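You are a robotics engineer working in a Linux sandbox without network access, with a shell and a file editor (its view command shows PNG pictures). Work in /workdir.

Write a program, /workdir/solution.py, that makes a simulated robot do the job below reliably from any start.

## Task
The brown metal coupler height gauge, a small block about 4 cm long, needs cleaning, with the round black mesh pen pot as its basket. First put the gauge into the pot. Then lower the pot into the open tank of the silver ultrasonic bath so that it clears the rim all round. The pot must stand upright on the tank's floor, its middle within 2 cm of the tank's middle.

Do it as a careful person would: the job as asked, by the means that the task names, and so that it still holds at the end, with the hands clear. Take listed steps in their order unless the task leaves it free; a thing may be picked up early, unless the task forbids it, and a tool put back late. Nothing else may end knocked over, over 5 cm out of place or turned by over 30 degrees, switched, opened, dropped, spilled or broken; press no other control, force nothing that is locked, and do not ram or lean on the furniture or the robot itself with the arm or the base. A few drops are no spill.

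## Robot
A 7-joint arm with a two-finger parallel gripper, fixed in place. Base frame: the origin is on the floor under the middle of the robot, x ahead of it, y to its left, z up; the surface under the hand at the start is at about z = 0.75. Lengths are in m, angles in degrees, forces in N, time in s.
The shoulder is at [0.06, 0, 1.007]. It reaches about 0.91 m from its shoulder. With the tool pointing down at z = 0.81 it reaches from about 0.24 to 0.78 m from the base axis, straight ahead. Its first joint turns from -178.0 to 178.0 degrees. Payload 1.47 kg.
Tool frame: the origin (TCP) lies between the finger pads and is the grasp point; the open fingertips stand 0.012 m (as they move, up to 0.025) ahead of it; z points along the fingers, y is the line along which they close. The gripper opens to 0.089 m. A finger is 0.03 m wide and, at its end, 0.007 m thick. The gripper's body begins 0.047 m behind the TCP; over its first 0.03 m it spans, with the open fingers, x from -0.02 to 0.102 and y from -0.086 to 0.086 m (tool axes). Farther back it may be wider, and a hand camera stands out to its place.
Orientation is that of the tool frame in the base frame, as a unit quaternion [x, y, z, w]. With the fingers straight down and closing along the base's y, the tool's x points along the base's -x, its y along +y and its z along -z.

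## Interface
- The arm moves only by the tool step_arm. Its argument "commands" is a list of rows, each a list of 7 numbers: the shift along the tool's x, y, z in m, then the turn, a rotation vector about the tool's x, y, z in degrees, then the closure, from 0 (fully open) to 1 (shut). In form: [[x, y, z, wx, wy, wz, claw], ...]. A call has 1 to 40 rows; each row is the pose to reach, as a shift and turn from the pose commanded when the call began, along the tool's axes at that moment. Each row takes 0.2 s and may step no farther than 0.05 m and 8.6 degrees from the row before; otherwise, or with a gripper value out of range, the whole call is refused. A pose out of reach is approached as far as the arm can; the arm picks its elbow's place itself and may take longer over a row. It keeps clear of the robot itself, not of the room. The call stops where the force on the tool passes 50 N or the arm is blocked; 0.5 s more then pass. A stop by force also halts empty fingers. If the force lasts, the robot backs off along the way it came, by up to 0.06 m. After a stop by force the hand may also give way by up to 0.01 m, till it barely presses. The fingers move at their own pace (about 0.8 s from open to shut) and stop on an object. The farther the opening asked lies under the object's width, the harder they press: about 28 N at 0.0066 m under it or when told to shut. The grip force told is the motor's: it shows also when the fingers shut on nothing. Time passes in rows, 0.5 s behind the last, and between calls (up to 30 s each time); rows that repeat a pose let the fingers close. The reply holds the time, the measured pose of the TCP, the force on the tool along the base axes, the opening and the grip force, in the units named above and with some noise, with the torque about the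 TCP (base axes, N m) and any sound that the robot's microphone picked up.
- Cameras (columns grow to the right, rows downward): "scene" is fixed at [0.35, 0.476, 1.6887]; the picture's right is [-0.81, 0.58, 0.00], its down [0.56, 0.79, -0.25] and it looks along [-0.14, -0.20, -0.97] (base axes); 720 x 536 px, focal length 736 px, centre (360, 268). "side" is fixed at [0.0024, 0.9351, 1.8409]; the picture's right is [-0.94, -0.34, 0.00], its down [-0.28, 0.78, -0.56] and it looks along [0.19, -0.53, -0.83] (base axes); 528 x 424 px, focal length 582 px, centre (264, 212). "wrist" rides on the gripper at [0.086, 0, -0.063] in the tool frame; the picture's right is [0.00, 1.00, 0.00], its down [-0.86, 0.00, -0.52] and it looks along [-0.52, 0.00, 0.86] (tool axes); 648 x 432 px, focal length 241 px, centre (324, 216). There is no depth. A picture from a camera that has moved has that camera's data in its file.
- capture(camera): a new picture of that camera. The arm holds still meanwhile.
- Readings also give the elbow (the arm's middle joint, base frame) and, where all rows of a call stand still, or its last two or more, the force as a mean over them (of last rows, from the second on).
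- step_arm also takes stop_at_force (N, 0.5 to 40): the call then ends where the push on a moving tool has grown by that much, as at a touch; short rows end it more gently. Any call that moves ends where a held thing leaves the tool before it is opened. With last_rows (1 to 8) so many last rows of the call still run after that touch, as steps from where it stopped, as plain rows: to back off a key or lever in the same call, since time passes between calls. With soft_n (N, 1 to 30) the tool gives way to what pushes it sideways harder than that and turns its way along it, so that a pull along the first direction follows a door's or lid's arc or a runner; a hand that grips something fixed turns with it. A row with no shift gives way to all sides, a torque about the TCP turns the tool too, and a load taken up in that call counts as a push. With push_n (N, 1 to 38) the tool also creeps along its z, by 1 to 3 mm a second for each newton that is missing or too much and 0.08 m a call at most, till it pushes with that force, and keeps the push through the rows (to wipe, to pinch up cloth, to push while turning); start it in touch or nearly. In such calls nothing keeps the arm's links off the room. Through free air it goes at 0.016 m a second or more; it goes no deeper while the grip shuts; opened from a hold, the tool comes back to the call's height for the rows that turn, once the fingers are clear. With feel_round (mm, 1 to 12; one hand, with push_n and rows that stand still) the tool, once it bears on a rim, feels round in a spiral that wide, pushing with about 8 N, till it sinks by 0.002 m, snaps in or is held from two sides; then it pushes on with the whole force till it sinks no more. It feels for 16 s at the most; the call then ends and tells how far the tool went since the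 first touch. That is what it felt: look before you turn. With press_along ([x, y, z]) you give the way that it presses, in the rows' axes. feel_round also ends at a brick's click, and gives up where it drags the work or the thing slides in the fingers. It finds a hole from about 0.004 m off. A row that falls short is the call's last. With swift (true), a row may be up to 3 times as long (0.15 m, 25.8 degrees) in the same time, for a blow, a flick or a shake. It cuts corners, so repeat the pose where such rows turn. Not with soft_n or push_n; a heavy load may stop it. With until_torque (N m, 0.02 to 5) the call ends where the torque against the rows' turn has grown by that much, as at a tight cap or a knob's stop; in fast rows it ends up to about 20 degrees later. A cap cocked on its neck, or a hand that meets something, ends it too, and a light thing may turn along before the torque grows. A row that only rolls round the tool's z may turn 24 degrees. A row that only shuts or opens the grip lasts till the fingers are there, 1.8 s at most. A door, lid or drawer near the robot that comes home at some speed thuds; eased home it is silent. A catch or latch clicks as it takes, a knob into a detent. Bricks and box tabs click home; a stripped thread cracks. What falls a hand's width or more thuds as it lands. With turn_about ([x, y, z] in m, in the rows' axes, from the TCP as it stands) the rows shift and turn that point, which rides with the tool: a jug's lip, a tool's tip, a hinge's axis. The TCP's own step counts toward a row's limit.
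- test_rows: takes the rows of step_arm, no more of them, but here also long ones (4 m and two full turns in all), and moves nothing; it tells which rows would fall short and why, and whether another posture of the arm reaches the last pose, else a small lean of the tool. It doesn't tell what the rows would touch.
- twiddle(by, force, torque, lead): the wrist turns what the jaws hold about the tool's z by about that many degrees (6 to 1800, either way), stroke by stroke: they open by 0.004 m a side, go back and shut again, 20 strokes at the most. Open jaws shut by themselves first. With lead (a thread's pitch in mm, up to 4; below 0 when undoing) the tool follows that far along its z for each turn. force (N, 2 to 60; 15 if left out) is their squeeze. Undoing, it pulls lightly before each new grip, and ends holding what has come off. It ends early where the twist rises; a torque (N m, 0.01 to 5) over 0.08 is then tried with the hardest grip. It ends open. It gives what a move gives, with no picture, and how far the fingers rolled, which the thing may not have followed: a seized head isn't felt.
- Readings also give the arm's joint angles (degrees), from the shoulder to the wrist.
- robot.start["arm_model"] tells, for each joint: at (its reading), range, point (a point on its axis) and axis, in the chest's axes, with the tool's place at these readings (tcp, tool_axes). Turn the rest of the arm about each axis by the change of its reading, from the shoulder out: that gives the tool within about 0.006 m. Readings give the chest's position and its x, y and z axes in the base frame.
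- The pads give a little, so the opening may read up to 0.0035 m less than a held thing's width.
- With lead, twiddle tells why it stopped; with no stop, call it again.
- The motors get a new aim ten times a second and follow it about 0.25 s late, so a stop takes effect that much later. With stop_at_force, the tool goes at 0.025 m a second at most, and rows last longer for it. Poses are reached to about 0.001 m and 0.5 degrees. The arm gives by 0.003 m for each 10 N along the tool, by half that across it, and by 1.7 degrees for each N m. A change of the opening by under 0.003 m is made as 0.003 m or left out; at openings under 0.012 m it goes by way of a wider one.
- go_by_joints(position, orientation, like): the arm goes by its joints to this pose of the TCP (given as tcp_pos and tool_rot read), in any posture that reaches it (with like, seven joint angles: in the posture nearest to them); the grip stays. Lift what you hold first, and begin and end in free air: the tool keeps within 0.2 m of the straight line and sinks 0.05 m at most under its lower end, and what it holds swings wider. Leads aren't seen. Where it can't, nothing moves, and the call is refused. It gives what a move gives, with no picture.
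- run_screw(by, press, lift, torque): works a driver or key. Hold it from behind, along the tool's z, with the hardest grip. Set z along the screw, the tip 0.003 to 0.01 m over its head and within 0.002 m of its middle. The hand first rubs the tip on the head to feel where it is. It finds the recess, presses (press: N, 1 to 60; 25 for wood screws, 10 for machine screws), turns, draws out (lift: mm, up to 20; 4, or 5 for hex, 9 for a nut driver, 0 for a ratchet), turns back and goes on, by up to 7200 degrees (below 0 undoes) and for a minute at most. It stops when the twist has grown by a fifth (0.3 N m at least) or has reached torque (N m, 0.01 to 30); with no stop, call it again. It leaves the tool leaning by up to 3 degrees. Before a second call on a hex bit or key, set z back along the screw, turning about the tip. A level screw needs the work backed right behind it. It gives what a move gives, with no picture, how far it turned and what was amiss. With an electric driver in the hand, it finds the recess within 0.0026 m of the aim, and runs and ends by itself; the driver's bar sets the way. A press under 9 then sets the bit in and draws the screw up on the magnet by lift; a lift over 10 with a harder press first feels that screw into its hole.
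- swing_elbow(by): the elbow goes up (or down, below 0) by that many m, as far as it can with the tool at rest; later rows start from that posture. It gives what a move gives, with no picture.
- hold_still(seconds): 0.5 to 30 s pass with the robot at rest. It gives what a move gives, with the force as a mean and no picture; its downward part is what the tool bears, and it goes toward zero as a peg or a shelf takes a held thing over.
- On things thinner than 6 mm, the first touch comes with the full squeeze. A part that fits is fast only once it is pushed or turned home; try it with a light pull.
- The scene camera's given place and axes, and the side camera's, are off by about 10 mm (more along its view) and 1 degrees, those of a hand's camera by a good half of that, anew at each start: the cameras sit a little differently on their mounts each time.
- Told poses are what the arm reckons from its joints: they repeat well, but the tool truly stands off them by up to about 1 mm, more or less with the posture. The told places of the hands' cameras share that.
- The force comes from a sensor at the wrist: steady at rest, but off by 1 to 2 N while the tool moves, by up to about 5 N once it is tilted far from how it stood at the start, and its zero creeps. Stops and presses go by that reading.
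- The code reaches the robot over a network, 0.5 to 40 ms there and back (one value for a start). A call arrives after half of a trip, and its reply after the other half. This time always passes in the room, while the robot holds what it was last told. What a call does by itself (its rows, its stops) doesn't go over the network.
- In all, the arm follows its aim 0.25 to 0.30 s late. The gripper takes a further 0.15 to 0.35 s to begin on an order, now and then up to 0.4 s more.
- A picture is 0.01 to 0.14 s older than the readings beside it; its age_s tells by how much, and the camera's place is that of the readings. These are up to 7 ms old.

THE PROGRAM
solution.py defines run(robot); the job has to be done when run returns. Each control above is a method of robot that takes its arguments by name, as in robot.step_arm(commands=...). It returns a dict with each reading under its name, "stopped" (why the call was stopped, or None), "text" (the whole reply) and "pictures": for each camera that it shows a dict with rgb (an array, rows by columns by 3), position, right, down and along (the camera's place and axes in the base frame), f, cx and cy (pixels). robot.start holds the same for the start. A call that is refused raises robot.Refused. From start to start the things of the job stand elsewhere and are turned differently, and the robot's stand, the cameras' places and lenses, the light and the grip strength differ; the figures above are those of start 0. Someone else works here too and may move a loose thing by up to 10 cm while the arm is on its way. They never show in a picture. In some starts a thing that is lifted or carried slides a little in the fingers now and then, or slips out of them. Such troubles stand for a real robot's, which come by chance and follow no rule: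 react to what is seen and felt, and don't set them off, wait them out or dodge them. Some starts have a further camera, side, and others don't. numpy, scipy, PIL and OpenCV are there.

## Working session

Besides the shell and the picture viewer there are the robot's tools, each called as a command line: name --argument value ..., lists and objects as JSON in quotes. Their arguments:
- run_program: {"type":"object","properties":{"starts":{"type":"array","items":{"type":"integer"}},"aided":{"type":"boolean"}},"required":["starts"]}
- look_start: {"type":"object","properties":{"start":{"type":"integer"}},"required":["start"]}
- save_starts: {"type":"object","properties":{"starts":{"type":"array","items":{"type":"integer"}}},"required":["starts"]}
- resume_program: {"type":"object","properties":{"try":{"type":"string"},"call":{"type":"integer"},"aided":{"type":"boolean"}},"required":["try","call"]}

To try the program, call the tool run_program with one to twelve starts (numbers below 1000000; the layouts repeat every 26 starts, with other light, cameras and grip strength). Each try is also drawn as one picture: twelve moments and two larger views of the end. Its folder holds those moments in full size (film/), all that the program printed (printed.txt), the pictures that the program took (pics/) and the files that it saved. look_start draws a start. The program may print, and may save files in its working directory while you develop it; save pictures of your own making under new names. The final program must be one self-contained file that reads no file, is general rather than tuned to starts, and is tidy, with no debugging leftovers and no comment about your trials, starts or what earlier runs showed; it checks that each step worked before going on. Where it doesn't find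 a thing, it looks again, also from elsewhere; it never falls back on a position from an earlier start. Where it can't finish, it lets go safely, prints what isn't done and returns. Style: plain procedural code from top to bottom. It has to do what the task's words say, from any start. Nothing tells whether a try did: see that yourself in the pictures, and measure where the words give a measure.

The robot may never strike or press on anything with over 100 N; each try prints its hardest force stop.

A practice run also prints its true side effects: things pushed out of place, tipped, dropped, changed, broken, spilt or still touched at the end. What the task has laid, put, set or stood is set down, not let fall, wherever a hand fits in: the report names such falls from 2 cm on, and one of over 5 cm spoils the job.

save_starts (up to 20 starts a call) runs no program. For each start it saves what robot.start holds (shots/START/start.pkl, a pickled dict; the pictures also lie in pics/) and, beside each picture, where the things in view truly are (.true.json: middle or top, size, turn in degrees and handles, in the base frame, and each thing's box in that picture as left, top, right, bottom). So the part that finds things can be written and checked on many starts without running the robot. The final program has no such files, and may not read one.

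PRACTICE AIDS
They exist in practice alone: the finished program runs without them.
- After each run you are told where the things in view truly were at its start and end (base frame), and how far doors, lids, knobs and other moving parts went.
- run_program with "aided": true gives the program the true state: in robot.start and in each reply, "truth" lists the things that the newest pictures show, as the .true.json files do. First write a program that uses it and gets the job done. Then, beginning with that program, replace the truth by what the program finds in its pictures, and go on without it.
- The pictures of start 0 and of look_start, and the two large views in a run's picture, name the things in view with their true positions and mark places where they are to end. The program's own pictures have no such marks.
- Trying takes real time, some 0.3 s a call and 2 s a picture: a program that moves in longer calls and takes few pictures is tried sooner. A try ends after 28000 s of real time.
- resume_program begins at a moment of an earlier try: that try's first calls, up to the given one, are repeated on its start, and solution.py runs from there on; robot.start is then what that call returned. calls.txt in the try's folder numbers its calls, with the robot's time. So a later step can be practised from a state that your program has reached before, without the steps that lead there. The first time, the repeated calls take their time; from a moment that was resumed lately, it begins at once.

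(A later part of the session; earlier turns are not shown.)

View /workdir/m.png

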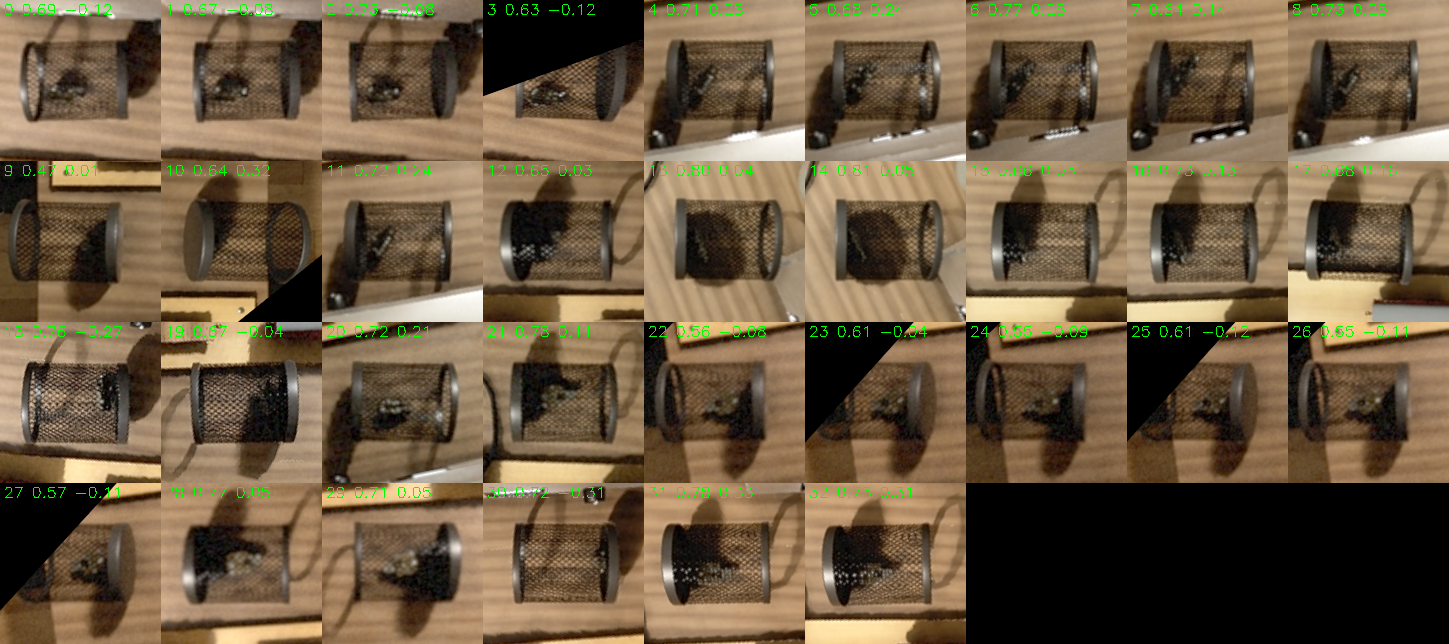

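```bash
cd /workdir && cat dev/a_motion.py dev/b_camera.py
```

```text
"""Put the height gauge into the mesh pot, then stand the pot in the tank of the ultrasonic bath.

A pose is an array [x, y, z, yaw, lean_x, lean_y]: the TCP, the hand's turn about the vertical
(0: fingers closing along y, camera on the -x side) and how far the fingers point towards +x and +y.
The bath is (x, y, yaw), its own x running across the tank, away from its front panel; the gauge is
(x, y, yaw), the pot (x, y, height of its foot) and a fallen pot (x, y, the way its mouth points).
All of them are found with the hand's camera.
"""
from contextlib import suppress

import cv2
import numpy as np
from scipy.optimize import least_squares
from scipy.spatial.transform import Rotation

TABLE = 0.75
BATH_HALF, TANK_HALF = np.array([0.088, 0.135]), np.array([0.060, 0.107])
BATH_TOP, TANK_FLOOR = TABLE + 0.18, TABLE + 0.06
POT_RADIUS, POT_HEIGHT = 0.040, 0.098
SHOULDER, STRETCH = np.array([0.06, 0.0, 1.007]), 0.640
FULL_OPENING, WIDE_OPENING, NARROW_OPENING = 0.0887, 0.052, 0.034
LENS = np.array([[0.086, 0.0, -0.063]])
GAUGE_IN_HAND = np.array([[x, y, 0.032] for x in (-0.022, 0.0, 0.022) for y in (-0.02, 0.0, 0.02)])
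OVER_POT, OVER_BATH, SAFE_HEIGHT = TABLE + 0.143, TABLE + 0.25, TABLE + 0.32
CELL = 0.002

# The bench lies ahead and to the left of the robot. A survey pose is its offset from the bench's
# middle, its height, the hand's turn from the arm's bearing and its pitch.
BENCH = np.array([0.33, 0.52])
SURVEY = [(-0.07, -0.10, 1.10, 64, 0), (-0.03, -0.06, 1.10, 27, -10), (0.04, -0.10, 1.12, 54, -18),
          (-0.04, 0.04, 1.09, 138, -15), (-0.01, -0.06, 1.12, 170, -10), (-0.06, -0.08, 1.10, 234, 0)]
SURVEY_SHIFTS = [(0.0, 0.0), (0.0, 0.07), (0.0, -0.12), (-0.14, 0.03)]
ROUNDS = 30

state = {}


# ---------------------------------------------------------------- geometry

def turn2(yaw):
    c, s = np.cos(np.radians(yaw)), np.sin(np.radians(yaw))
    return np.array([[c, -s], [s, c]])


def rotation(pose):
    """The tool's orientation for one pose or an array of poses."""
    yaw, lean_x, lean_y = np.radians(np.asarray(pose)[..., 3:]).T
    zero = np.zeros_like(yaw)
    return (Rotation.from_rotvec(np.stack([lean_y, -lean_x, zero], -1))
            * Rotation.from_rotvec(np.stack([zero, zero, yaw], -1)) * Rotation.from_quat([0, 1, 0, 0]))


def bearing(place):
    return np.degrees(np.arctan2(place[1] - SHOULDER[1], place[0] - SHOULDER[0]))


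def spin(yaw, roll=0, pitch=0):
    return Rotation.from_euler("ZXY", [yaw, roll, pitch], degrees=True)


def make_pose(place, yaw, pitch=0.0, roll=0.0):
    """Pitch leans the fingers away from the camera, roll along their closing line.
    The yaw is wound into the range of the last joint."""
    top = bearing(place)
    return np.array([*place, top - (top - yaw) % 360, *(turn2(yaw) @ [pitch, roll])])


def pose_of(place, turn):
    """The pose for a place and an orientation of the tool."""
    axis = turn.apply([0, 0, 1])
    lean = turn2(np.degrees(np.arctan2(axis[1], axis[0])))[:, 0] * np.degrees(np.arccos(np.clip(-axis[2], -1, 1)))
    yaw = -np.degrees((rotation([*place, 0, *lean]).inv() * turn).as_rotvec()[2])
    return np.array([*make_pose(place, yaw)[:4], *lean])


def raised(pose, by):
    return pose + np.array([0, 0, by, 0, 0, 0])


def backed(pose, by):
    return pose - np.pad(rotation(pose).apply([0, 0, by]), (0, 3))


def in_reach(pose):
    axis = rotation(pose).apply([0, 0, 1])
    wrist = pose[:3] - 0.247 * axis - SHOULDER
    along = wrist @ axis
    return np.hypot(np.linalg.norm(wrist - along * axis) - 0.076, along) <= STRETCH


def wrist_is_free(pose):
    return 20 <= bearing(pose) - pose[3] <= 340


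def leaned_into_reach(pose):
    """The pose, with the fingers pointed outwards as far as it takes to reach it."""
    pose = np.array(pose, float)
    for _ in range(60):
        if in_reach(pose):
            break
        pose[4:] += turn2(bearing(pose)) @ [0.5, 0]
    return pose


def link_angle(opening):
    return np.arccos((opening / 2 - 0.009) / 0.055)


def tip_ahead(opening):
    return 0.055 * np.sin(link_angle(opening)) - 0.030


def hand_boxes(opening):
    """The hand as boxes (x0, x1, y0, y1, z0, z1) in the tool frame; the camera's three come last."""
    half, tip = opening / 2, tip_ahead(opening)
    angle = link_angle(opening) - np.radians(27.5)
    knuckle_y, knuckle_z = 0.035 + 0.055 * np.cos(angle), 0.055 * np.sin(angle) - 0.091
    finger = [(-0.016, 0.016, half, half + 0.007, tip - 0.010, tip),
              (-0.016, 0.016, half, half + 0.014, tip - 0.040, tip - 0.010),
              (-0.015, 0.015, half, half + 0.024, tip - 0.072, tip - 0.040),
              (-0.008, 0.008, half + 0.02, half + 0.036, tip - 0.072, tip - 0.050),
              (-0.008, 0.008, 0.045, knuckle_y, knuckle_z - 0.020, knuckle_z + 0.010)]
    return (finger + [(a, b, -d, -c, e, f) for a, b, c, d, e, f in finger]
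            + [(-0.028, 0.028, -0.052, 0.052, -0.080, -0.047), (-0.037, 0.037, -0.050, 0.050, -0.180, -0.080),
               (-0.056, -0.030, -0.018, 0.018, -0.123, -0.083),
               (0.035, 0.080, -0.006, 0.006, -0.125, -0.085), (0.074, 0.101, -0.015, 0.015, -0.098, -0.064),
               (0.101, 0.110, -0.015, 0.015, -0.092, -0.076)])


def box_points(box, spacing):
    """Points on the edges of a box."""
    axes = [np.linspace(a, b, 2 + int((b - a) / spacing)) for a, b in zip(box[::2], box[1::2])]
    grid = np.stack(np.meshgrid(*axes, indexing="ij"), -1).reshape(-1, 3)
    on_face = np.isclose(grid, box[::2]) | np.isclose(grid, box[1::2])
    return grid[on_face.sum(1) >= 2]


def circle(radius, z, count):
    angle = np.arange(count) * 2 * np.pi / count
    return np.stack([radius * np.cos(angle), radius * np.sin(angle), np.full(count, z)], -1)


def hand_points(opening):
    wrist = circle(0.115, -0.21, 24)
    return np.vstack([box_points(box, 0.012) for box in hand_boxes(opening)] + [wrist])


def placed(points, poses):
    """Tool-frame points in the base frame, for each of the poses."""
    poses = np.atleast_2d(poses)
    return points @ rotation(poses).as_matrix().transpose(0, 2, 1) + poses[:, None, :3]


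def outside_rectangle(local, half):
    over = np.abs(local) - half
    return np.linalg.norm(np.maximum(over, 0), axis=-1) + np.minimum(over.max(-1), 0)


def outside_prism(beside, above):
    return np.hypot(np.maximum(beside, 0), np.maximum(above, 0)) + np.minimum(np.maximum(beside, above), 0)


def in_bath_frame(xy):
    return (np.asarray(xy) - state["bath"][:2]) @ turn2(state["bath"][2])


def clearance(points, with_pot=True):
    """The least distance from each set of points to the bath, its controls, the wall behind it, bottle and pot."""
    xy, z, bath = points[..., :2], points[..., 2], state["bath"]
    local = in_bath_frame(xy)
    casing = np.maximum(outside_rectangle(local, BATH_HALF), -outside_rectangle(local, TANK_HALF))
    gap = np.minimum(outside_prism(casing, z - BATH_TOP), bath[0] + 0.17 - xy[..., 0])
    posts = [(bath[:2] + turn2(bath[2]) @ [-0.094, -0.034], 0.014, TABLE + 0.045),
             (bath[:2] + turn2(bath[2]) @ [-0.086, -0.095], 0.008, TABLE + 0.035)]
    if state["bottle"] is not None:
        posts += [(state["bottle"], 0.042, TABLE + 0.15), (state["bottle"], 0.030, TABLE + 0.215)]
    if with_pot and state["pot"] is not None:
        posts.append((state["pot"][:2], POT_RADIUS, state["pot"][2] + POT_HEIGHT))
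    for middle, radius, top in posts:
        gap = np.minimum(gap, outside_prism(np.linalg.norm(xy - middle, axis=-1) - radius, z - top))
    return gap.min(-1)


# ---------------------------------------------------------------- moving

def note(reading):
    """Keep the newest readings, and the pose that they tell."""
    pose = pose_of(reading["tcp_pos"], Rotation.from_quat(reading["tool_rot"]))
    by_joint = bearing(pose) - 180 - reading["joint angles"][6]
    pose[3] = by_joint + (pose[3] - by_joint + 180) % 360 - 180
    state.update(pose=pose, joints=reading["joint angles"], opening=reading["gripper_width"], stopped=reading["stopped"])


def between(start, goal, step, turn):
    """Poses from after the start up to the goal, at most this step and turn apart."""
    change = np.abs(goal - start)
    count = int(max(np.linalg.norm(change[:3]) / step, (change[3] + np.linalg.norm(change[4:])) / turn)) + 1
    return list(np.linspace(start, goal, count + 1)[1:])


def line(start, goal, step):
    return [leaned_into_reach(pose) for pose in between(start, goal, step, 6)]


def follow(poses, **options):
    """Go through the poses; False if a touch, a lost load or the end of the arm's reach cut the move short."""
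    poses = np.vstack([between(a, b, 0.045, 7.5) for a, b in zip([state["pose"]] + poses, poses)])
    for first in range(0, len(poses), 24):
        part = poses[first:first + 24]
        back = rotation(state["pose"]).inv()
        rows = np.column_stack([back.apply(part[:, :3] - state["pose"][:3]),
                                np.degrees((back * rotation(part)).as_rotvec()), np.full(len(part), state["claw"])])
        note(state["robot"].step_arm(commands=np.vstack([rows, rows[-1]]).tolist(), **options))
        if state["stopped"] or len(between(state["pose"], part[-1], 0.006, 4)) > 1:
            return False
    return True


def move(goal, step=0.03):
    return follow(line(state["pose"], goal, step))


def feel_towards(goal, force=3.0):
    """Creep to the goal; False if something was touched on the way."""
    return follow(line(state["pose"], goal, 0.004), stop_at_force=force)


def set_fingers(opening):
    state["claw"] = float(np.clip(1 - opening / FULL_OPENING, 0, 1))
    note(state["robot"].step_arm(commands=[[0, 0, 0, 0, 0, 0, state["claw"]]] * 2))


def grip(least):
    """Take hold of a thing at least this wide and ease the squeeze; False if there is none."""
    set_fingers(0)
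    width = state["opening"]
    if width >= least:
        set_fingers(width - 0.004)
    return width >= least


def straighten_arm():
    """Bring the elbow back over the line from the shoulder to the hand, from which it strays in long turns."""
    pose, joints = state["pose"], state["joints"]
    if abs(joints[2]) + abs(joints[4]) > 40:
        like = [bearing(pose), -20, 0, 110, 0, 80, bearing(pose) - 180 - pose[3]]
        with suppress(state["robot"].Refused):
            note(state["robot"].go_by_joints(position=pose[:3].tolist(), orientation=rotation(pose).as_quat().tolist(),
                                             like=np.array(like).tolist()))


def rise(height):
    return move(raised(state["pose"], max(height - state["pose"][2], 0)), 0.02)


def open_fingers(opening):
    """Set the empty fingers, high enough for them to sweep clear of the bath."""
    rise(OVER_BATH)
    set_fingers(opening)


def travel(goal, load=None, lowest=OVER_POT):
    """Go up, across at the lowest height at which hand and load are clear, and down to the goal."""
    start, points, step = state["pose"], hand_points(state["opening"]), 0.035
    if load is not None:
        points, step = np.vstack([points, load]), 0.018
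    height = max(start[2], goal[2], lowest)
    while True:
        up, over = raised(start, height - start[2]), raised(goal, height - goal[2])
        room = clearance(placed(points, line(up, up, step) + line(up, over, 0.012)))
        if height > SAFE_HEIGHT or room.min() >= np.clip(min(room[0], room[-1]) - 0.002, 0.004, 0.02):
            corners = [start, up, up, over, over, goal]
            return follow([pose for a, b in zip(corners, corners[1:]) for pose in line(a, b, step)])
        height += 0.01


# ---------------------------------------------------------------- choosing poses

def table_depths(points):
    """How far the points lie inside the bare table, and how far once small things on it count as table too."""
    places, depths = state["bare map"]
    return np.moveaxis(sample(depths + 0.1, (points[..., 1::-1] - places[0, 0, 1::-1]) / CELL) - 0.1, -1, 0)


def best_pose(options, opening, with_pot=True):
    """Of (pose, cost) options the cheapest, counting lack of room as cost; with its clearance.
    Off the bare table the fingers stay above the baseboard, and the rest of the hand above the small things on it."""
    options = [(pose, cost) for pose, cost in options if wrist_is_free(pose) and in_reach(pose)]
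    if not options:
        return None, -1.0
    poses, costs = np.array([pose for pose, _ in options]), np.array([cost for _, cost in options], float)
    points = placed(hand_points(opening), poses)
    bare, filled = table_depths(points)
    beside = np.maximum(0.06 - np.linalg.norm(points[..., :2] - poses[:, None, :2], axis=-1), bare)
    over_clutter = outside_prism(beside, points[..., 2] - TABLE - 0.058).min(-1)
    over_board = outside_prism(filled, points[..., 2] - TABLE - 0.014).min(-1)
    room = np.min([clearance(points, with_pot), over_clutter + 0.022, over_board + 0.012], axis=0)
    costs += 300 * np.maximum(-over_clutter, 0)
    for failed in state["failed poses"]:
        alike = np.abs((poses[:, 3] - failed[3] + 180) % 360 - 180) < 25
        costs += 4 * alike * (np.linalg.norm(poses[:, :3] - failed[:3], axis=1) < 0.03)
    costs += (150 * np.maximum(0.016 - room, 0) + 1500 * np.maximum(0.009 - room, 0)
              + np.abs(poses[:, 3] - state["pose"][3]) / 400)
    best = np.argmin(costs)
    return poses[best], room[best]


def pose_at_gauge(gauge, yaw, pitch, roll, opening, height, aside=0.0):
    """The pose that puts the pads beside the gauge, with their lowest corner at that height."""
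    pose = make_pose([gauge[0], gauge[1], 0], yaw, pitch, roll)
    turn = rotation(pose)
    tips = turn.apply([0, 0, tip_ahead(opening)])
    dip = 0.016 * np.sin(np.radians(abs(pitch))) + 0.008 * np.sin(np.radians(abs(roll)))
    pose[:2] += turn2(yaw) @ [0.014 * np.sin(np.radians(pitch)) + aside, 0] - tips[:2]
    pose[2] = TABLE + height + dip - tips[2]
    return pose


def narrow_grip(gauge):
    """A grip across the gauge's column, above its foot: the hand then fits deep into the pot."""
    options = [(pose_at_gauge(gauge, gauge[2] + flip + off, pitch, roll, NARROW_OPENING, 0.005),
                abs(off) / 10 + abs(pitch) / 12 + abs(roll) / 6)
               for flip in (0, 180) for off in (0, -8, 8, -16, 16)
               for pitch in (0, -6, 6, -12, 12, -18, 18) for roll in (0, -5, 5, -10, 10)]
    return best_pose(options, NARROW_OPENING)


def fetching_grip(gauge):
    """A grip from any side, to take the gauge out of a corner."""
    slants = [(pitch, 0) for pitch in range(-30, 31, 5)]
    slants += [(0, -0.01), (0, 0.01), (-50, 0.002), (-55, 0.007), (-58, 0.011)]
    options = [(pose_at_gauge(gauge, gauge[2] + off, pitch, 0, WIDE_OPENING, 0.002, aside),
                abs(np.sin(np.radians(2 * off))) / 2 + abs(pitch) / 20 + 30 * abs(aside))
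               for off in range(0, 360, 6) for pitch, aside in slants]
    return best_pose(options, WIDE_OPENING)


def pot_grip(pot):
    """A grip round the outside of the pot, under its rim, that needs little turning on the way to the tank."""
    yaw = state["bath"][2]
    poses = [make_pose(pot + [0, 0, POT_HEIGHT - 0.021], yaw + off, pitch)
             for off in range(-180, 180, 10) for pitch in (0, -7, 7, -14, 14)]
    options = [(pose, np.linalg.norm(pose[4:]) / 10 + abs(pose[3] - yaw) / 200) for pose in poses]
    return best_pose(options, FULL_OPENING, with_pot=False)


def fallen_grip(fallen):
    """A grip round the fallen pot, from over its mouth if there is room, so that a quarter turn stands it up."""
    options = []
    for pitch, along, most_roll, flips in ((-10, 0, 35, (0, 180)), (0, 0, 38, (0, 180)), (15, 0.02, 32, (0, 180)),
                                           (34, 0.034, 26, (180,)), (44, 0.034, 26, (0, 180)), (54, 0.034, 24, (0,))):
        place = laid_out(np.array([[along, 0, TABLE + POT_RADIUS]]), fallen)[0, 0]
        options += [(backed(pose_of(place, spin(fallen[2], roll, pitch) * rotation([0, 0, 0, flip, 0, 0])), 0.004),
                     4 * (pitch < 30) + abs(roll) / 15 + abs(pitch - 44) / 40)
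                    for roll in np.linspace(-most_roll, most_roll, 13) for flip in flips]
    return best_pose(options, FULL_OPENING)


def release_pose(pot, opening):
    """As deep in the pot as the fingers go with this opening."""
    options = [(make_pose(pot + [0, 0, 0.065 + opening / 2], yaw, pitch), abs(pitch) / 5)
               for yaw in range(0, 360, 10) for pitch in (0, -8, 8)]
    return best_pose(options, opening, with_pot=False)


def viewing_pose(eye):
    """A pose that puts the camera at this place, looking down."""
    poses = [make_pose(eye, yaw, pitch) for yaw in range(0, 360, 15) for pitch in (-15, -25)]
    poses = [pose + np.pad(eye - placed(LENS, pose)[0, 0], (0, 3)) for pose in poses]
    return best_pose([(pose, np.linalg.norm(pose[4:]) / 50) for pose in poses], state["opening"])


def free_spot(grips, radius, away_from):
    """Of grips on a thing at the origin, one shifted to bare table with room round it; or None."""
    spots = state["bare map"][0][::6, ::6].reshape(-1, 3) * [1, 1, 0]
    spots = spots[table_depths(spots)[0] >= radius]
    room = clearance(spots[:, None] + [0, 0, TABLE + 0.06])
    if away_from is not None:
        room = np.minimum(room, np.linalg.norm(spots[:, :2] - away_from[:2], axis=1) - 0.02)
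    costs = (100 * np.maximum(0.11 - room, 0) + 5 * np.linalg.norm(spots[:, :2] - state["pose"][:2], axis=1)
             - 50 * table_depths(spots)[0])
    options = [(pose_of(grip[:3] + spots[k], rotation(grip)), costs[k]) for k in costs.argsort()[:80] for grip in grips]
    pose, room = best_pose(options, state["opening"] + 0.01)
    return pose if room >= 0.008 else None


# ---------------------------------------------------------------- the hand's camera

def camera(view, mount=None):
    """The camera's place and axes, corrected for how it truly sits on its mount."""
    mount = state["mount"] if mount is None else mount
    return view["place"] + mount[:3] @ view["axes"], Rotation.from_rotvec(mount[3:]).as_matrix() @ view["axes"]


def project(view, points, mount=None):
    place, axes = camera(view, mount)
    local = (np.asarray(points) - place) @ axes.T
    return view["f"] * local[..., :2] / np.maximum(local[..., 2:], 0.004) + view["centre"]


def rays(view, pixels, mount=None):
    local = np.column_stack([(pixels - view["centre"]) / view["f"], np.ones(len(pixels))])
    return local / np.linalg.norm(local, axis=1, keepdims=True) @ camera(view, mount)[1]


def sample(image, pixels):
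    """The image's values at these pixels, zero outside it."""
    flat = np.clip(pixels.reshape(-1, 2), -9, 9999).astype(np.float32)
    grid = np.resize(flat, (len(flat) // 1024 + 1, 1024, 2))
    values = cv2.remap(image, grid, None, cv2.INTER_LINEAR)
    return values.reshape(-1, *image.shape[2:])[:len(flat)].reshape(pixels.shape[:-1] + image.shape[2:])


def blank_out(mask, view, points):
    outline = cv2.convexHull(np.clip(project(view, points), -9999, 9999).astype(np.float32))
    cv2.fillConvexPoly(mask, np.round(outline).astype(np.int32), 0)


def make_view(picture):
    """A picture with its camera, its tones (lightness, warmth) and a mask of what the hand leaves free."""
    rgb = np.asarray(picture["rgb"], np.float32)
    logs = np.log(cv2.GaussianBlur(rgb, (0, 0), 0.7) + 15)
    view = dict(rgb=rgb, tones=np.dstack([logs.mean(2), 1.5 * (logs[..., 0] - logs[..., 2])]),
                place=np.array(picture["position"]), f=picture["f"],
                axes=np.array([picture[name] for name in ("right", "down", "along")]),
                centre=np.array([picture["cx"], picture["cy"]]) - 0.5)
    free = np.ones(rgb.shape[:2], np.float32)
    for box in hand_boxes(state["opening"])[:-3]:
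        blank_out(free, view, placed(box_points(box, 1), state["pose"])[0])
    view["free"] = cv2.erode(free, np.ones((17, 17)))
    return view


def look():
    return make_view(state["robot"].capture(camera="wrist")["pictures"]["wrist"])


def meeting_height(view_a, pixels_a, view_b, pixels_b):
    """The height at which the rays to matched spots pass nearest to one another."""
    ray_a, ray_b = rays(view_a, pixels_a), rays(view_b, pixels_b)
    normal = np.cross(ray_b, np.cross(ray_a, ray_b))
    reach = normal @ (view_b["place"] - view_a["place"]) / ((normal * ray_a).sum(1) + 1e-12)
    return view_a["place"][2] + reach * ray_a[:, 2]


def matched_pixels(views):
    """For each pair of views, the pixels that show the same spots."""
    sift, found = cv2.SIFT_create(1500, contrastThreshold=0.015), []
    for view in views:
        grey = cv2.normalize(np.log(view["rgb"].mean(2) + 12), None, 0, 255, cv2.NORM_MINMAX, cv2.CV_8U)
        spots, looks = sift.detectAndCompute(grey, view["free"].astype(np.uint8))
        found.append((np.array([spot.pt for spot in spots]) - 0.25, looks))
    pairs = []
    for a in range(len(views)):
        for b in range(a):
            best = [(m.queryIdx, m.trainIdx) for m, n in cv2.BFMatcher().knnMatch(found[a][1], found[b][1], k=2)
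                    if m.distance < 0.75 * n.distance]
            if best:
                first, second = np.array(best).T
                pair = views[a], found[a][0][first], views[b], found[b][0][second]
                good = (np.abs(ray_misses([pair], np.zeros(6))) < 20) & (np.abs(meeting_height(*pair) - TABLE) < 0.1)
                pairs.append((pair[0], pair[1][good], pair[2], pair[3][good]))
    return pairs


def ray_misses(pairs, mount):
    """By how many pixels the two rays to each matched spot miss one another."""
    misses = []
    for view_a, pixels_a, view_b, pixels_b in pairs:
        ray_a, ray_b = rays(view_a, pixels_a, mount), rays(view_b, pixels_b, mount)
        base = camera(view_b, mount)[0] - camera(view_a, mount)[0]
        across_a, across_b = np.cross(base, ray_a), np.cross(base, ray_b)
        misses.append(view_a["f"] * (across_a * ray_b).sum(1) / np.sqrt((across_a ** 2 + across_b ** 2).sum(1)))
    return np.concatenate(misses)


def calibrate(views):
    """Find the camera's seat on its mount at which the views agree best."""
    pairs, spread = matched_pixels(views), np.array([0.006] * 3 + [0.012] * 3)
    mount = np.zeros(6)
    for scale in (3.0, 1.0, 0.4):
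        mount = least_squares(lambda m: np.concatenate([ray_misses(pairs, m), 0.2 * m / spread]), mount,
                              loss="cauchy", f_scale=scale, x_scale=spread).x
    state["mount"] = mount
```

```bash
cd /workdir && cat dev/c_find.py
```

```text
# ---------------------------------------------------------------- finding things

def laid_out(points, guesses):
    """A thing's points in the base frame, for each guess (x, y, yaw) at its place."""
    guesses = np.atleast_2d(guesses)
    turns = Rotation.from_rotvec(np.radians(guesses[:, 2:]) * [0, 0, 1]).as_matrix()
    return points @ turns.transpose(0, 2, 1) + guesses[:, None] * [1, 1, 0]


def ring_edge(radius, z, count, x=0.0):
    """An edge is a pair: points on it, and level unit vectors across it."""
    return circle(radius, z, count) + [x, 0, 0], circle(1, 0, count)


def straight_edges(lines, count):
    """Edges (x0, y0, x1, y1, z) and their mirror images in y; the vectors point to their right."""
    points, across = [], []
    for x0, y0, x1, y1, z in lines:
        right = np.array([y1 - y0, x0 - x1, 0]) / np.hypot(x1 - x0, y1 - y0)
        for mirror in ([1, 1, 1], [1, -1, 1]):
            points.append(np.linspace([x0, y0, z], [x1, y1, z], count) * mirror)
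            across.append(np.tile(right * mirror, (count, 1)))
    return np.vstack(points), np.vstack(across)


def probe(views, points, offsets, guesses, measure):
    """For each guess, the mean over all views of a measure of the tones round each of the points."""
    places = laid_out(np.vstack([points + offset for offset in offsets]), guesses)
    total, seen = 0, 0.15 * len(points)
    for view in views:
        pixels = project(view, places)
        free = np.min(np.split(sample(view["free"], pixels), len(offsets), axis=1), 0)
        total = total + (free * measure(*np.split(sample(view["tones"], pixels), len(offsets), axis=1))).sum(1)
        seen = seen + free.sum(1)
    return total / seen


def lighter_outside(views, edge, gap, guesses):
    """From -1 to 1, how surely the side that the edge's vectors point to is the lighter one."""
    return probe(views, edge[0], [gap * edge[1], -gap * edge[1]], guesses,
                 lambda outside, inside: np.tanh((outside - inside)[..., 0] / 0.35))


def edge_shows(views, edge, gap, guesses):
    """From 0 to 1, by how much more the tones change across the edge than along it."""
    def change(first, second):
        return np.tanh(np.linalg.norm(first - second, axis=-1) / 0.3)

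    across, along = gap * edge[1], gap * np.cross(edge[1], [0, 0, 1])
    return np.maximum(probe(views, edge[0], [across, -across, along, -along], guesses,
                            lambda a, b, c, d: change(a, b) - change(c, d)), 0)


def search(score, middle, steps, counts):
    """The best guess on a grid round the middle, and its score."""
    axes = [at + step * np.arange(-count, count + 1) for at, step, count in zip(middle, steps, counts)]
    guesses = np.stack(np.meshgrid(*axes), -1).reshape(-1, 3)
    scores = np.concatenate([score(part) for part in np.array_split(guesses, len(guesses) // 2000 + 1)])
    return guesses[scores.argmax()], scores.max()


def find_bath(views, near, within):
    """The bath's place, by its light rim round the dark tank; or None."""
    def score(gap, count):
        x, y = TANK_HALF
        edge = straight_edges([(x, 0.1 * y, x, 0.85 * y, BATH_TOP), (-x, 0.85 * y, -x, 0.1 * y, BATH_TOP),
                               (0.75 * x, y, -0.75 * x, y, BATH_TOP)], count)
        return lambda guesses: lighter_outside(views, edge, gap, guesses)

    count = int(within / 0.014)
    bath, _ = search(score(0.013, 3), [*near[:2], 0], (0.014, 0.014, 7), (count, count, 13))
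    for gap in (0.005, 0.002):
        bath, fit = search(score(gap, 8), bath, (gap / 2, gap / 2, gap * 250), (5, 5, 4))
    return bath if fit > 0.4 else None


def find_pot(views, near, within, foot=TABLE):
    """The upright pot's place and the height of its foot, by its base and the rim above it; or None."""
    def score(gap, count):
        top = foot + POT_HEIGHT - 0.002
        base = ring_edge(POT_RADIUS - 0.001, foot + 0.004, count)
        rim = np.hstack([ring_edge(POT_RADIUS, top, count), ring_edge(POT_RADIUS - 0.0032, top, count)])
        return lambda guesses: np.sqrt(edge_shows(views, base, gap, guesses) * edge_shows(views, rim, 0.75 * gap, guesses))

    count = int(within / 0.003)
    pot, _ = search(score(0.003, 20), [*near[:2], 0], (0.003, 0.003, 0), (count, count, 0))
    pot, fit = search(score(0.002, 60), pot, (0.0005, 0.0005, 0), (8, 8, 0))
    return np.array([*pot[:2], foot]) if fit > 0.3 else None


def pot_outline(pot):
    return np.vstack([circle(POT_RADIUS + 0.002, z, 16) for z in (0, POT_HEIGHT)]) + pot


def on_its_side(points):
    """Points of a pot at the origin as they lie once it has fallen, its mouth towards +x."""
    return points[:, ::-1] * [1, 1, -1] + [-POT_HEIGHT / 2, 0, TABLE + POT_RADIUS]


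def find_fallen_pot(views, near, within):
    """The place of the pot lying on its side, by its dark shape and the mesh that shows in its mouth; or None."""
    def score(gap, count):
        arc = circle(POT_RADIUS, POT_HEIGHT / 2, 2 * count + 2)[1:count + 1]
        flank = np.linspace([POT_RADIUS - 0.001, 0, -0.04], [POT_RADIUS - 0.001, 0, 0.04], count)
        outline = np.vstack([arc, -arc, flank, -flank])

        def darker_inside(guesses):
            middle = guesses * [1, 1, 0] + [0, 0, TABLE + POT_RADIUS]
            axis = laid_out(np.eye(3)[:1], guesses * [0, 0, 1])[:, 0]
            total, seen = 0, 0.15 * len(outline)
            for view in views:
                sight = middle - view["place"]
                side = np.cross(axis, sight) / np.linalg.norm(np.cross(axis, sight), axis=1, keepdims=True)
                bulge = np.cross(axis, side) * np.sign((axis * sight).sum(1, keepdims=True))
                shape = outline @ np.stack([side, bulge, axis], 1)
                outer, inner = (project(view, middle[:, None] + size * shape) for size in (1 + gap, 1 - gap))
                free = sample(view["free"], outer) * sample(view["free"], inner)
                step = (sample(view["tones"], outer) - sample(view["tones"], inner))[..., 0]
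                total, seen = total + (free * np.tanh(step / 0.35)).sum(1), seen + free.sum(1)
            return total / seen
        return darker_inside

    count = int(within / 0.004)
    pot, _ = search(score(0.1, 4), [*near[:2], 0], (0.004, 0.004, 10), (count, count, 9))
    pot, fit = search(score(0.06, 12), pot, (0.001, 0.001, 2), (5, 5, 5))
    end, aside = np.array([POT_HEIGHT, 0, 0]), np.array([0, 0.003, 0])
    mouth_ahead = probe(views, on_its_side(circle(0.02, 0, 48)), [0, aside, end, end + aside], pot,
                        lambda a, b, c, d: (np.tanh(abs(c - d) / 0.15) - np.tanh(abs(a - b) / 0.15))[..., 0])[0]
    return pot + [0, 0, 180 * (mouth_ahead < 0)] if fit > 0.54 else None


def table_map(views, near, within, z=TABLE + 0.006):
    """The table from above: the cells' places and their colours, NaN where no view shows them."""
    axis = np.arange(-within, within + CELL / 2, CELL)
    places = np.stack(np.meshgrid(near[0] + axis, near[1] + axis, [z], indexing="ij"), -1)[:, :, 0]
    bath = laid_out(box_points((-0.092, 0.090, -0.137, 0.137, TABLE, BATH_TOP), 1), state["bath"])[0]
    layers = []
    for view in views:
        free, pixels = view["free"].copy(), project(view, places)
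        blank_out(free, view, bath)
        if state["pot"] is not None:
            blank_out(free, view, pot_outline(state["pot"]))
        layers.append(np.where(sample(free, pixels)[..., None] > 0.99, sample(view["rgb"], pixels), np.nan))
    return places, np.ma.median(np.ma.masked_invalid(layers), axis=0).filled(np.nan)


def smoothed(image, cells):
    """A blur that leaves out what is not known."""
    known = np.isfinite(image).astype(np.float32)
    blur = cv2.GaussianBlur(np.nan_to_num(image).astype(np.float32), (0, 0), cells)
    return np.where(known > 0, blur / np.maximum(cv2.GaussianBlur(known, (0, 0), cells), 1e-6), np.nan)


def island(image, share):
    """By how much each spot of a map stands out above this share of a gauge-sized ring round it."""
    padded = np.pad(smoothed(image, 1.2), 13, constant_values=9)
    ring = np.array([np.roll(padded, shift, (0, 1))[13:-13, 13:-13]
                     for shift in np.round(circle(13, 0, 16)[:, :2]).astype(int)])
    known = np.isfinite(ring).sum(0)
    level = np.take_along_axis(np.sort(ring, axis=0), (share * known[None]).astype(int), 0)[0]
    return (known >= 8) * np.nan_to_num(smoothed(image, 2.5) - level).clip(0)


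def olive_spots(places, colours):
    """For each cell of a table map, how much it looks like a small olive thing on the redder wood.
    On the bare table, half of what is round it may be the yellow baseboard."""
    red, green, blue = smoothed(colours, 0.8).transpose(2, 0, 1)
    hue = (2 * green - red - blue) / (red + 15)
    greener = island(hue, np.where(table_depths(places)[1] > -0.01, 0.55, 0.82)) * (smoothed(hue, 2.5) < 0.25)
    duller = island(-np.log(np.maximum(red - green, 0) + 8), 0.82)
    return np.sqrt(greener * duller) * (clearance(places[:, :, None], with_pot=False) > 0.004)


def fit_gauge(views, spot, gap):
    """The gauge's place and yaw near the spot, by the edges of its foot and column and its light screw; and the fit."""
    sides = straight_edges([(-0.012, 0.011, 0.006, 0.011, TABLE + 0.003), (-0.010, 0.005, 0.010, 0.005, TABLE + 0.011),
                            (0.010, 0.005, 0.019, 0.005, TABLE + 0.002)], 7)
    ends = straight_edges([(x, 0.0065, x, 0.010, TABLE + 0.003) for x in (-0.014, 0.008)], 2)
    edges, screw = np.hstack([sides, ends]), ring_edge(0.0028, TABLE + 0.0125, 8, x=-0.0105)

    def score(guesses):
        return edge_shows(views, edges, gap, guesses) - 0.3 * lighter_outside(views, screw, 1.5 * gap, guesses)

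    gauge, _ = search(score, [*spot[:2], 0], (0.0015, 0.0015, 8), (6, 6, 22))
    return search(score, gauge, (0.0005, 0.0005, 1.5), (3, 3, 5))


def find_gauge(views, places, colours):
    """The gauge's place on the table, or None."""
    olive, best, best_score = olive_spots(places, colours), None, 0.05
    for _ in range(6):
        spot, strength = places[np.unravel_index(olive.argmax(), olive.shape)], olive.max()
        olive[np.linalg.norm(places - spot, axis=-1) < 0.025] = 0
        gauge, fit = fit_gauge(views, spot, 0.002)
        if min(strength, 0.2) * fit > best_score:
            best, best_score = gauge, min(strength, 0.2) * fit
    return best


def pot_holds_gauge(view, pot):
    """Whether something light and warm in colour lies on the pot's black floor."""
    axis = np.arange(-0.032, 0.0325, 0.001)
    floor = np.stack(np.meshgrid(axis, axis, [0.008]), -1)[:, :, 0]
    colours = sample(view["rgb"], project(view, floor + pot))
    colours[np.linalg.norm(floor[..., :2], axis=-1) > 0.031] = np.nan
    red, green, blue = smoothed(colours, 1.5).transpose(2, 0, 1)
    usual, most = np.nanpercentile(red + green - blue, [30, 98])
    return most - usual > 0.42 * (usual + 15)


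def find_bottle(views, near):
    """The wash bottle's place, by its yellow cap; or None."""
    places, colours = table_map(views, near, 0.34, TABLE + 0.158)
    red, green, blue = colours.transpose(2, 0, 1)
    yellow = np.nan_to_num(smoothed((np.minimum(red, green) - blue) / (red + 40), 5))
    return places[np.unravel_index(yellow.argmax(), yellow.shape)][:2] if yellow.max() > 0.38 else None


def depth_inside(mask):
    inside, outside = (cv2.distanceTransform(np.pad(part, 1), cv2.DIST_L2, 5) for part in (mask, 1 - mask))
    return CELL * (inside - outside)[1:-1, 1:-1]


def bare_map(places, colours):
    """The map for table_depths. Bare table is what looks like the wood before the bath and joins on to it;
    it ends beside the bath."""
    red, green, blue = smoothed(colours, 1.5).transpose(2, 0, 1)
    looks = np.dstack([np.log(green + 15) / 8, (red - green) / (red + 15), (green - blue) / (red + 15)])
    local = in_bath_frame(places[..., :2])
    front = np.isfinite(red) & (outside_rectangle(local + [0.16, 0], [0.04, BATH_HALF[1]]) < 0)
    wood = np.linalg.norm(looks - np.median(looks[front], axis=0), axis=-1) < 0.085
    if state["fallen"] is not None:
        wood |= np.linalg.norm(places[..., :2] - state["fallen"][:2], axis=-1) < 0.07
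    wood &= local[..., 1] > -BATH_HALF[1] - 0.01
    _, patches = cv2.connectedComponents(cv2.morphologyEx(wood.astype(np.uint8), cv2.MORPH_OPEN, np.ones((7, 7))))
    bare = np.uint8(np.isin(patches, patches[front]) & (patches > 0))
    filled = cv2.morphologyEx(bare, cv2.MORPH_CLOSE, cv2.getStructuringElement(cv2.MORPH_ELLIPSE, (45, 45)))
    return places, np.dstack([depth_inside(bare), depth_inside(filled)])
```

```bash
cd /workdir && cat dev/d_task.py
```

```text
# ---------------------------------------------------------------- looking round

def survey(middle):
    """Pictures of the bench from six sides."""
    rise(SAFE_HEIGHT)
    set_fingers(NARROW_OPENING)
    views = []
    for x, y, z, turn, pitch in SURVEY:
        place = [middle[0] + x, middle[1] + y, z]
        move(make_pose(place, bearing(place) - turn, pitch), 0.04)
        views.append(look())
        straighten_arm()
    return views


def locate(with_gauge):
    """Survey the bench, from elsewhere if need be, until the bath, the pot and, if asked, the gauge are found."""
    for shift in SURVEY_SHIFTS:
        middle = BENCH + shift
        views = survey(middle)
        if not state["mount"].any():
            calibrate(views)
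        state.update(bath=find_bath(views, middle, 0.3), pot=None, fallen=None, gauge=None)
        if state["bath"] is None:
            continue
        state["pot"] = find_pot(views, middle, 0.3)
        if state["pot"] is None:
            state["fallen"] = find_fallen_pot(views, middle, 0.26)
        places, colours = table_map(views, middle, 0.3)
        state.update({"bottle": find_bottle(views, middle), "bare map": bare_map(places, colours)})
        state["gauge"] = find_gauge(views, places, colours)
        if state["pot"] is None and state["fallen"] is None:
            state["pot"] = np.array([*state["bath"][:2], TANK_FLOOR])
            if look_into_pot() is None:
                continue
        if state["gauge"] is not None or state["fallen"] is not None or not with_gauge:
            return True
    return False


def look_into_pot():
    """Find the pot anew from straight above; that view, or None if the pot is not there."""
    for _ in range(3):
        pot = state["pot"]
        pose, room = viewing_pose(pot + [0, 0, POT_HEIGHT + 0.18])
        if room < 0.005:
            break
        state["pot"], view = (pot, look()) if travel(pose) else (None, None)
        if view is not None:
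            state["pot"] = find_pot([view], pot, 0.11, pot[2])
        if state["pot"] is None:
            state["failed poses"].append(pose)
            break
        if np.linalg.norm(state["pot"] - pot) < 0.012:
            return view
    state["pot"] = None
    return None


def pot_is_still_there():
    """Look from close by, and refine the pot's place if so."""
    seen = find_pot([look()], state["pot"], 0.012, state["pot"][2])
    if seen is None or np.linalg.norm(seen - state["pot"]) > 0.007:
        return False
    state["pot"] = (state["pot"] + seen) / 2
    return True


def gauge_is_still_there():
    return fit_gauge([look()], state["gauge"], 0.0012)[1] > 0.3


# ---------------------------------------------------------------- handling

def lower_to(pose, slack):
    """Creep down to the pose. Where something is met more than the slack above it, go back up and tell so."""
    start = state["pose"]
    if feel_towards(pose) or state["pose"][2] < pose[2] + slack:
        return True
    state["failed poses"].append(pose)
    move(start, 0.01)
    return False


def close_on(pose, least):
    """Creep down to the pose and grip a thing at least this wide; else open again, go back up and tell so."""
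    start, opening = state["pose"], state["opening"]
    if not lower_to(pose, 0.004):
        return False
    if grip(least):
        return True
    state["failed poses"].append(pose)
    set_fingers(opening)
    move(start, 0.01)
    return False


def still_held():
    return grip(0.004)


def set_down(pose, load, opening):
    """Carry the load to the pose, lower it until it stands and let go; False if it was lost or found no stand.
    It may have slid down in the fingers, so a somewhat early touch counts if it is felt a second time."""
    clear, deepest = max(pose[2] + 0.07, OVER_POT), raised(pose, -0.012)
    if not travel(raised(pose, max(0.04, OVER_POT - pose[2])), load, lowest=clear):
        return False
    stands = not feel_towards(deepest)
    if stands and state["pose"][2] > pose[2] + 0.006:
        stands = state["pose"][2] < pose[2] + 0.045 and not feel_towards(deepest)
    if stands:
        set_fingers(opening)
    rise(clear)
    return stands


def let_go():
    """Lower whatever is held onto what is under it, and free the hand."""
    if still_held():
        feel_towards(raised(state["pose"], TABLE + 0.02 - state["pose"][2]))
        set_fingers(state["opening"] + 0.011)


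def put_down(load, opening, *poses):
    """Set the load down at the first of these poses that serves, or else where it is."""
    if not any(set_down(pose, load, opening) or not still_held() for pose in poses if pose is not None):
        let_go()


def take_gauge(pose, opening):
    """Grip the gauge at this pose; False if it has gone or is not between the fingers."""
    open_fingers(opening)
    above = raised(backed(pose, 0.02), 0.025)
    return (travel(raised(above, 0.065)) and gauge_is_still_there()
            and lower_to(above, 0.002) and gauge_is_still_there() and close_on(pose, 0.005))


def release_in_pot():
    """Lower the held gauge into the pot as far as the hand fits and let go; False if it did not get there."""
    opening = state["opening"] + 0.007
    for _ in range(2):
        pose, room = release_pose(state["pot"], opening)
        if room < 0.003 or not travel(raised(pose, 0.07), GAUGE_IN_HAND):
            break
        if pot_is_still_there():
            pose[:2] = state["pot"][:2]
            if not lower_to(pose, 0.01):
                break
            set_fingers(opening)
            rise(pose[2] + 0.08)
            return True
        if look_into_pot() is None:
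            break
    return False


def put_gauge_in_pot():
    """One step towards having the gauge in the pot. From a tight corner it is first brought into the open."""
    gauge, pot, opening = state["gauge"], state["pot"], NARROW_OPENING
    pose, room = narrow_grip(gauge)
    if room < 0.008:
        opening = WIDE_OPENING
        pose, room = fetching_grip(gauge)
    if room < 0.005 and np.linalg.norm(pot[:2] - gauge[:2]) < 0.15:
        move_pot_aside(gauge)
    elif room > -0.002 and take_gauge(pose, opening):
        too_wide = state["opening"] > 0.026
        state["loaded"] = not too_wide and release_in_pot()
        if not state["loaded"] and still_held():
            put_down(GAUGE_IN_HAND, opening, free_spot([pose - np.pad(gauge[:2], (0, 4))], 0.03, pot), pose)
    state["gauge"] = None


def take_pot():
    """Grip the pot; the grip's pose and the pot's outline in the tool frame, or None."""
    pose, room = pot_grip(state["pot"])
    if room < 0.003:
        return None
    open_fingers(FULL_OPENING)
    if not (travel(raised(pose, 0.068)) and pot_is_still_there()):
        state["failed poses"].append(pose)
        return None
    pose[:2] = state["pot"][:2]
    if not close_on(pose, 0.07):
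        return None
    outline = rotation(pose).inv().apply(pot_outline(state["pot"]) - pose[:3])
    state["pot"] = None
    return pose, outline


def move_pot_aside(gauge):
    """Stand the pot on bare table away from the gauge."""
    held = take_pot()
    if held is not None:
        pose, outline = held
        put_down(outline, FULL_OPENING, free_spot([pose * [0, 0, 1, 1, 1, 1]], 0.045, gauge), pose)


def stand_pot_up():
    """One step towards having the fallen pot upright. From a tight corner it is first laid in the open."""
    fallen, state["fallen"] = state["fallen"], None
    pose, room = fallen_grip(fallen)
    if room < 0.003:
        return
    open_fingers(FULL_OPENING)
    if not travel(backed(pose, 0.09)):
        state["failed poses"].append(pose)
    elif close_on(pose, 0.07):
        points = laid_out(on_its_side(pot_outline(np.zeros(3))), fallen)[0]
        offset, back = pose[:3] - points.mean(0), spin(-fallen[2])
        if (back * rotation(pose)).apply([0, 0, 1])[0] < -0.5:
            height, turns = POT_HEIGHT / 2, [spin(yaw, pitch=-90) * back for yaw in range(0, 360, 20)]
        else:
            height, turns = POT_RADIUS, [spin(state["bath"][2] - 90, roll) * back for roll in range(-30, 31, 15)]
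        grips = [pose_of(turn.apply(offset) + [0, 0, TABLE + height], turn * rotation(pose)) for turn in turns]
        spot = free_spot(grips, 0.05, state["gauge"])
        put_down(rotation(pose).inv().apply(points - pose[:3]), FULL_OPENING, spot, pose)


def lower_pot_into_tank():
    """One try at standing the pot in the middle of the tank, with the fingers along the tank's length."""
    foot = state["pot"][2]
    held = take_pot()
    if held is None:
        return
    pose, outline = held

    def in_tank():
        x, y, yaw = state["bath"]
        return make_pose([x, y, pose[2] - foot + TANK_FLOOR], yaw, (pose[4:] @ turn2(pose[3]))[0])

    ready = foot == TANK_FLOOR
    for _ in range(0 if ready else 3):
        if not travel(raised(in_tank(), BATH_TOP - TANK_FLOOR + 0.042), outline):
            break
        view = look()
        blank_out(view["free"], view, placed(outline, state["pose"])[0])
        bath = find_bath([view], state["bath"], 0.12)
        if bath is None:
            break
        ready, state["bath"] = np.linalg.norm(bath[:2] - state["bath"][:2]) < 0.01, bath
        if ready:
            break
    state["seated"] = ready and set_down(in_tank(), outline, FULL_OPENING)
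    if state["seated"]:
        state["pot"] = np.array([*state["bath"][:2], TANK_FLOOR])
    elif still_held():
        put_down(outline, FULL_OPENING, pose)


def do_job():
    """Look into the pot and take the step that is due, until all is done; what is amiss, or None.
    A gauge that was in the pot and shows neither there nor on the table still lies in the pot's shade."""
    for _ in range(ROUNDS):
        if state["pot"] is None and state["fallen"] is None and not locate(with_gauge=False):
            return "the bath or the pot was not found"
        if state["fallen"] is not None:
            stand_pot_up()
            continue
        view = look_into_pot()
        if view is None:
            continue
        if state["seated"] and np.linalg.norm(in_bath_frame(state["pot"][:2])) < 0.012:
            return None
        if pot_holds_gauge(view, state["pot"]):
            state.update(loaded=True, gauge=None)
        elif state["gauge"] is None and not locate(with_gauge=not state["loaded"]):
            return "the gauge was not found"
        if state["pot"] is None:
            continue
        if state["gauge"] is None:
            lower_pot_into_tank()
        else:
            put_gauge_in_pot()
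    return "too many tries failed"


def run(robot):
    state.update({"robot": robot, "claw": 0.0, "mount": np.zeros(6), "bath": None, "bottle": None, "pot": None,
                  "fallen": None, "gauge": None, "loaded": False, "seated": False, "failed poses": []})
    note(robot.start)
    try:
        amiss = do_job()
    except robot.Refused as refusal:
        amiss = f"a move was refused ({refusal})"
    if amiss is None:
        print("Done: the gauge is in the pot, and the pot stands in the middle of the tank.")
        return
    let_go()
    rise(SAFE_HEIGHT)
    left = "the pot does not stand in the tank's middle" if state["loaded"] else "the gauge is not in the pot in the tank"
    print(f"Not done: {left}; {amiss}.")
```

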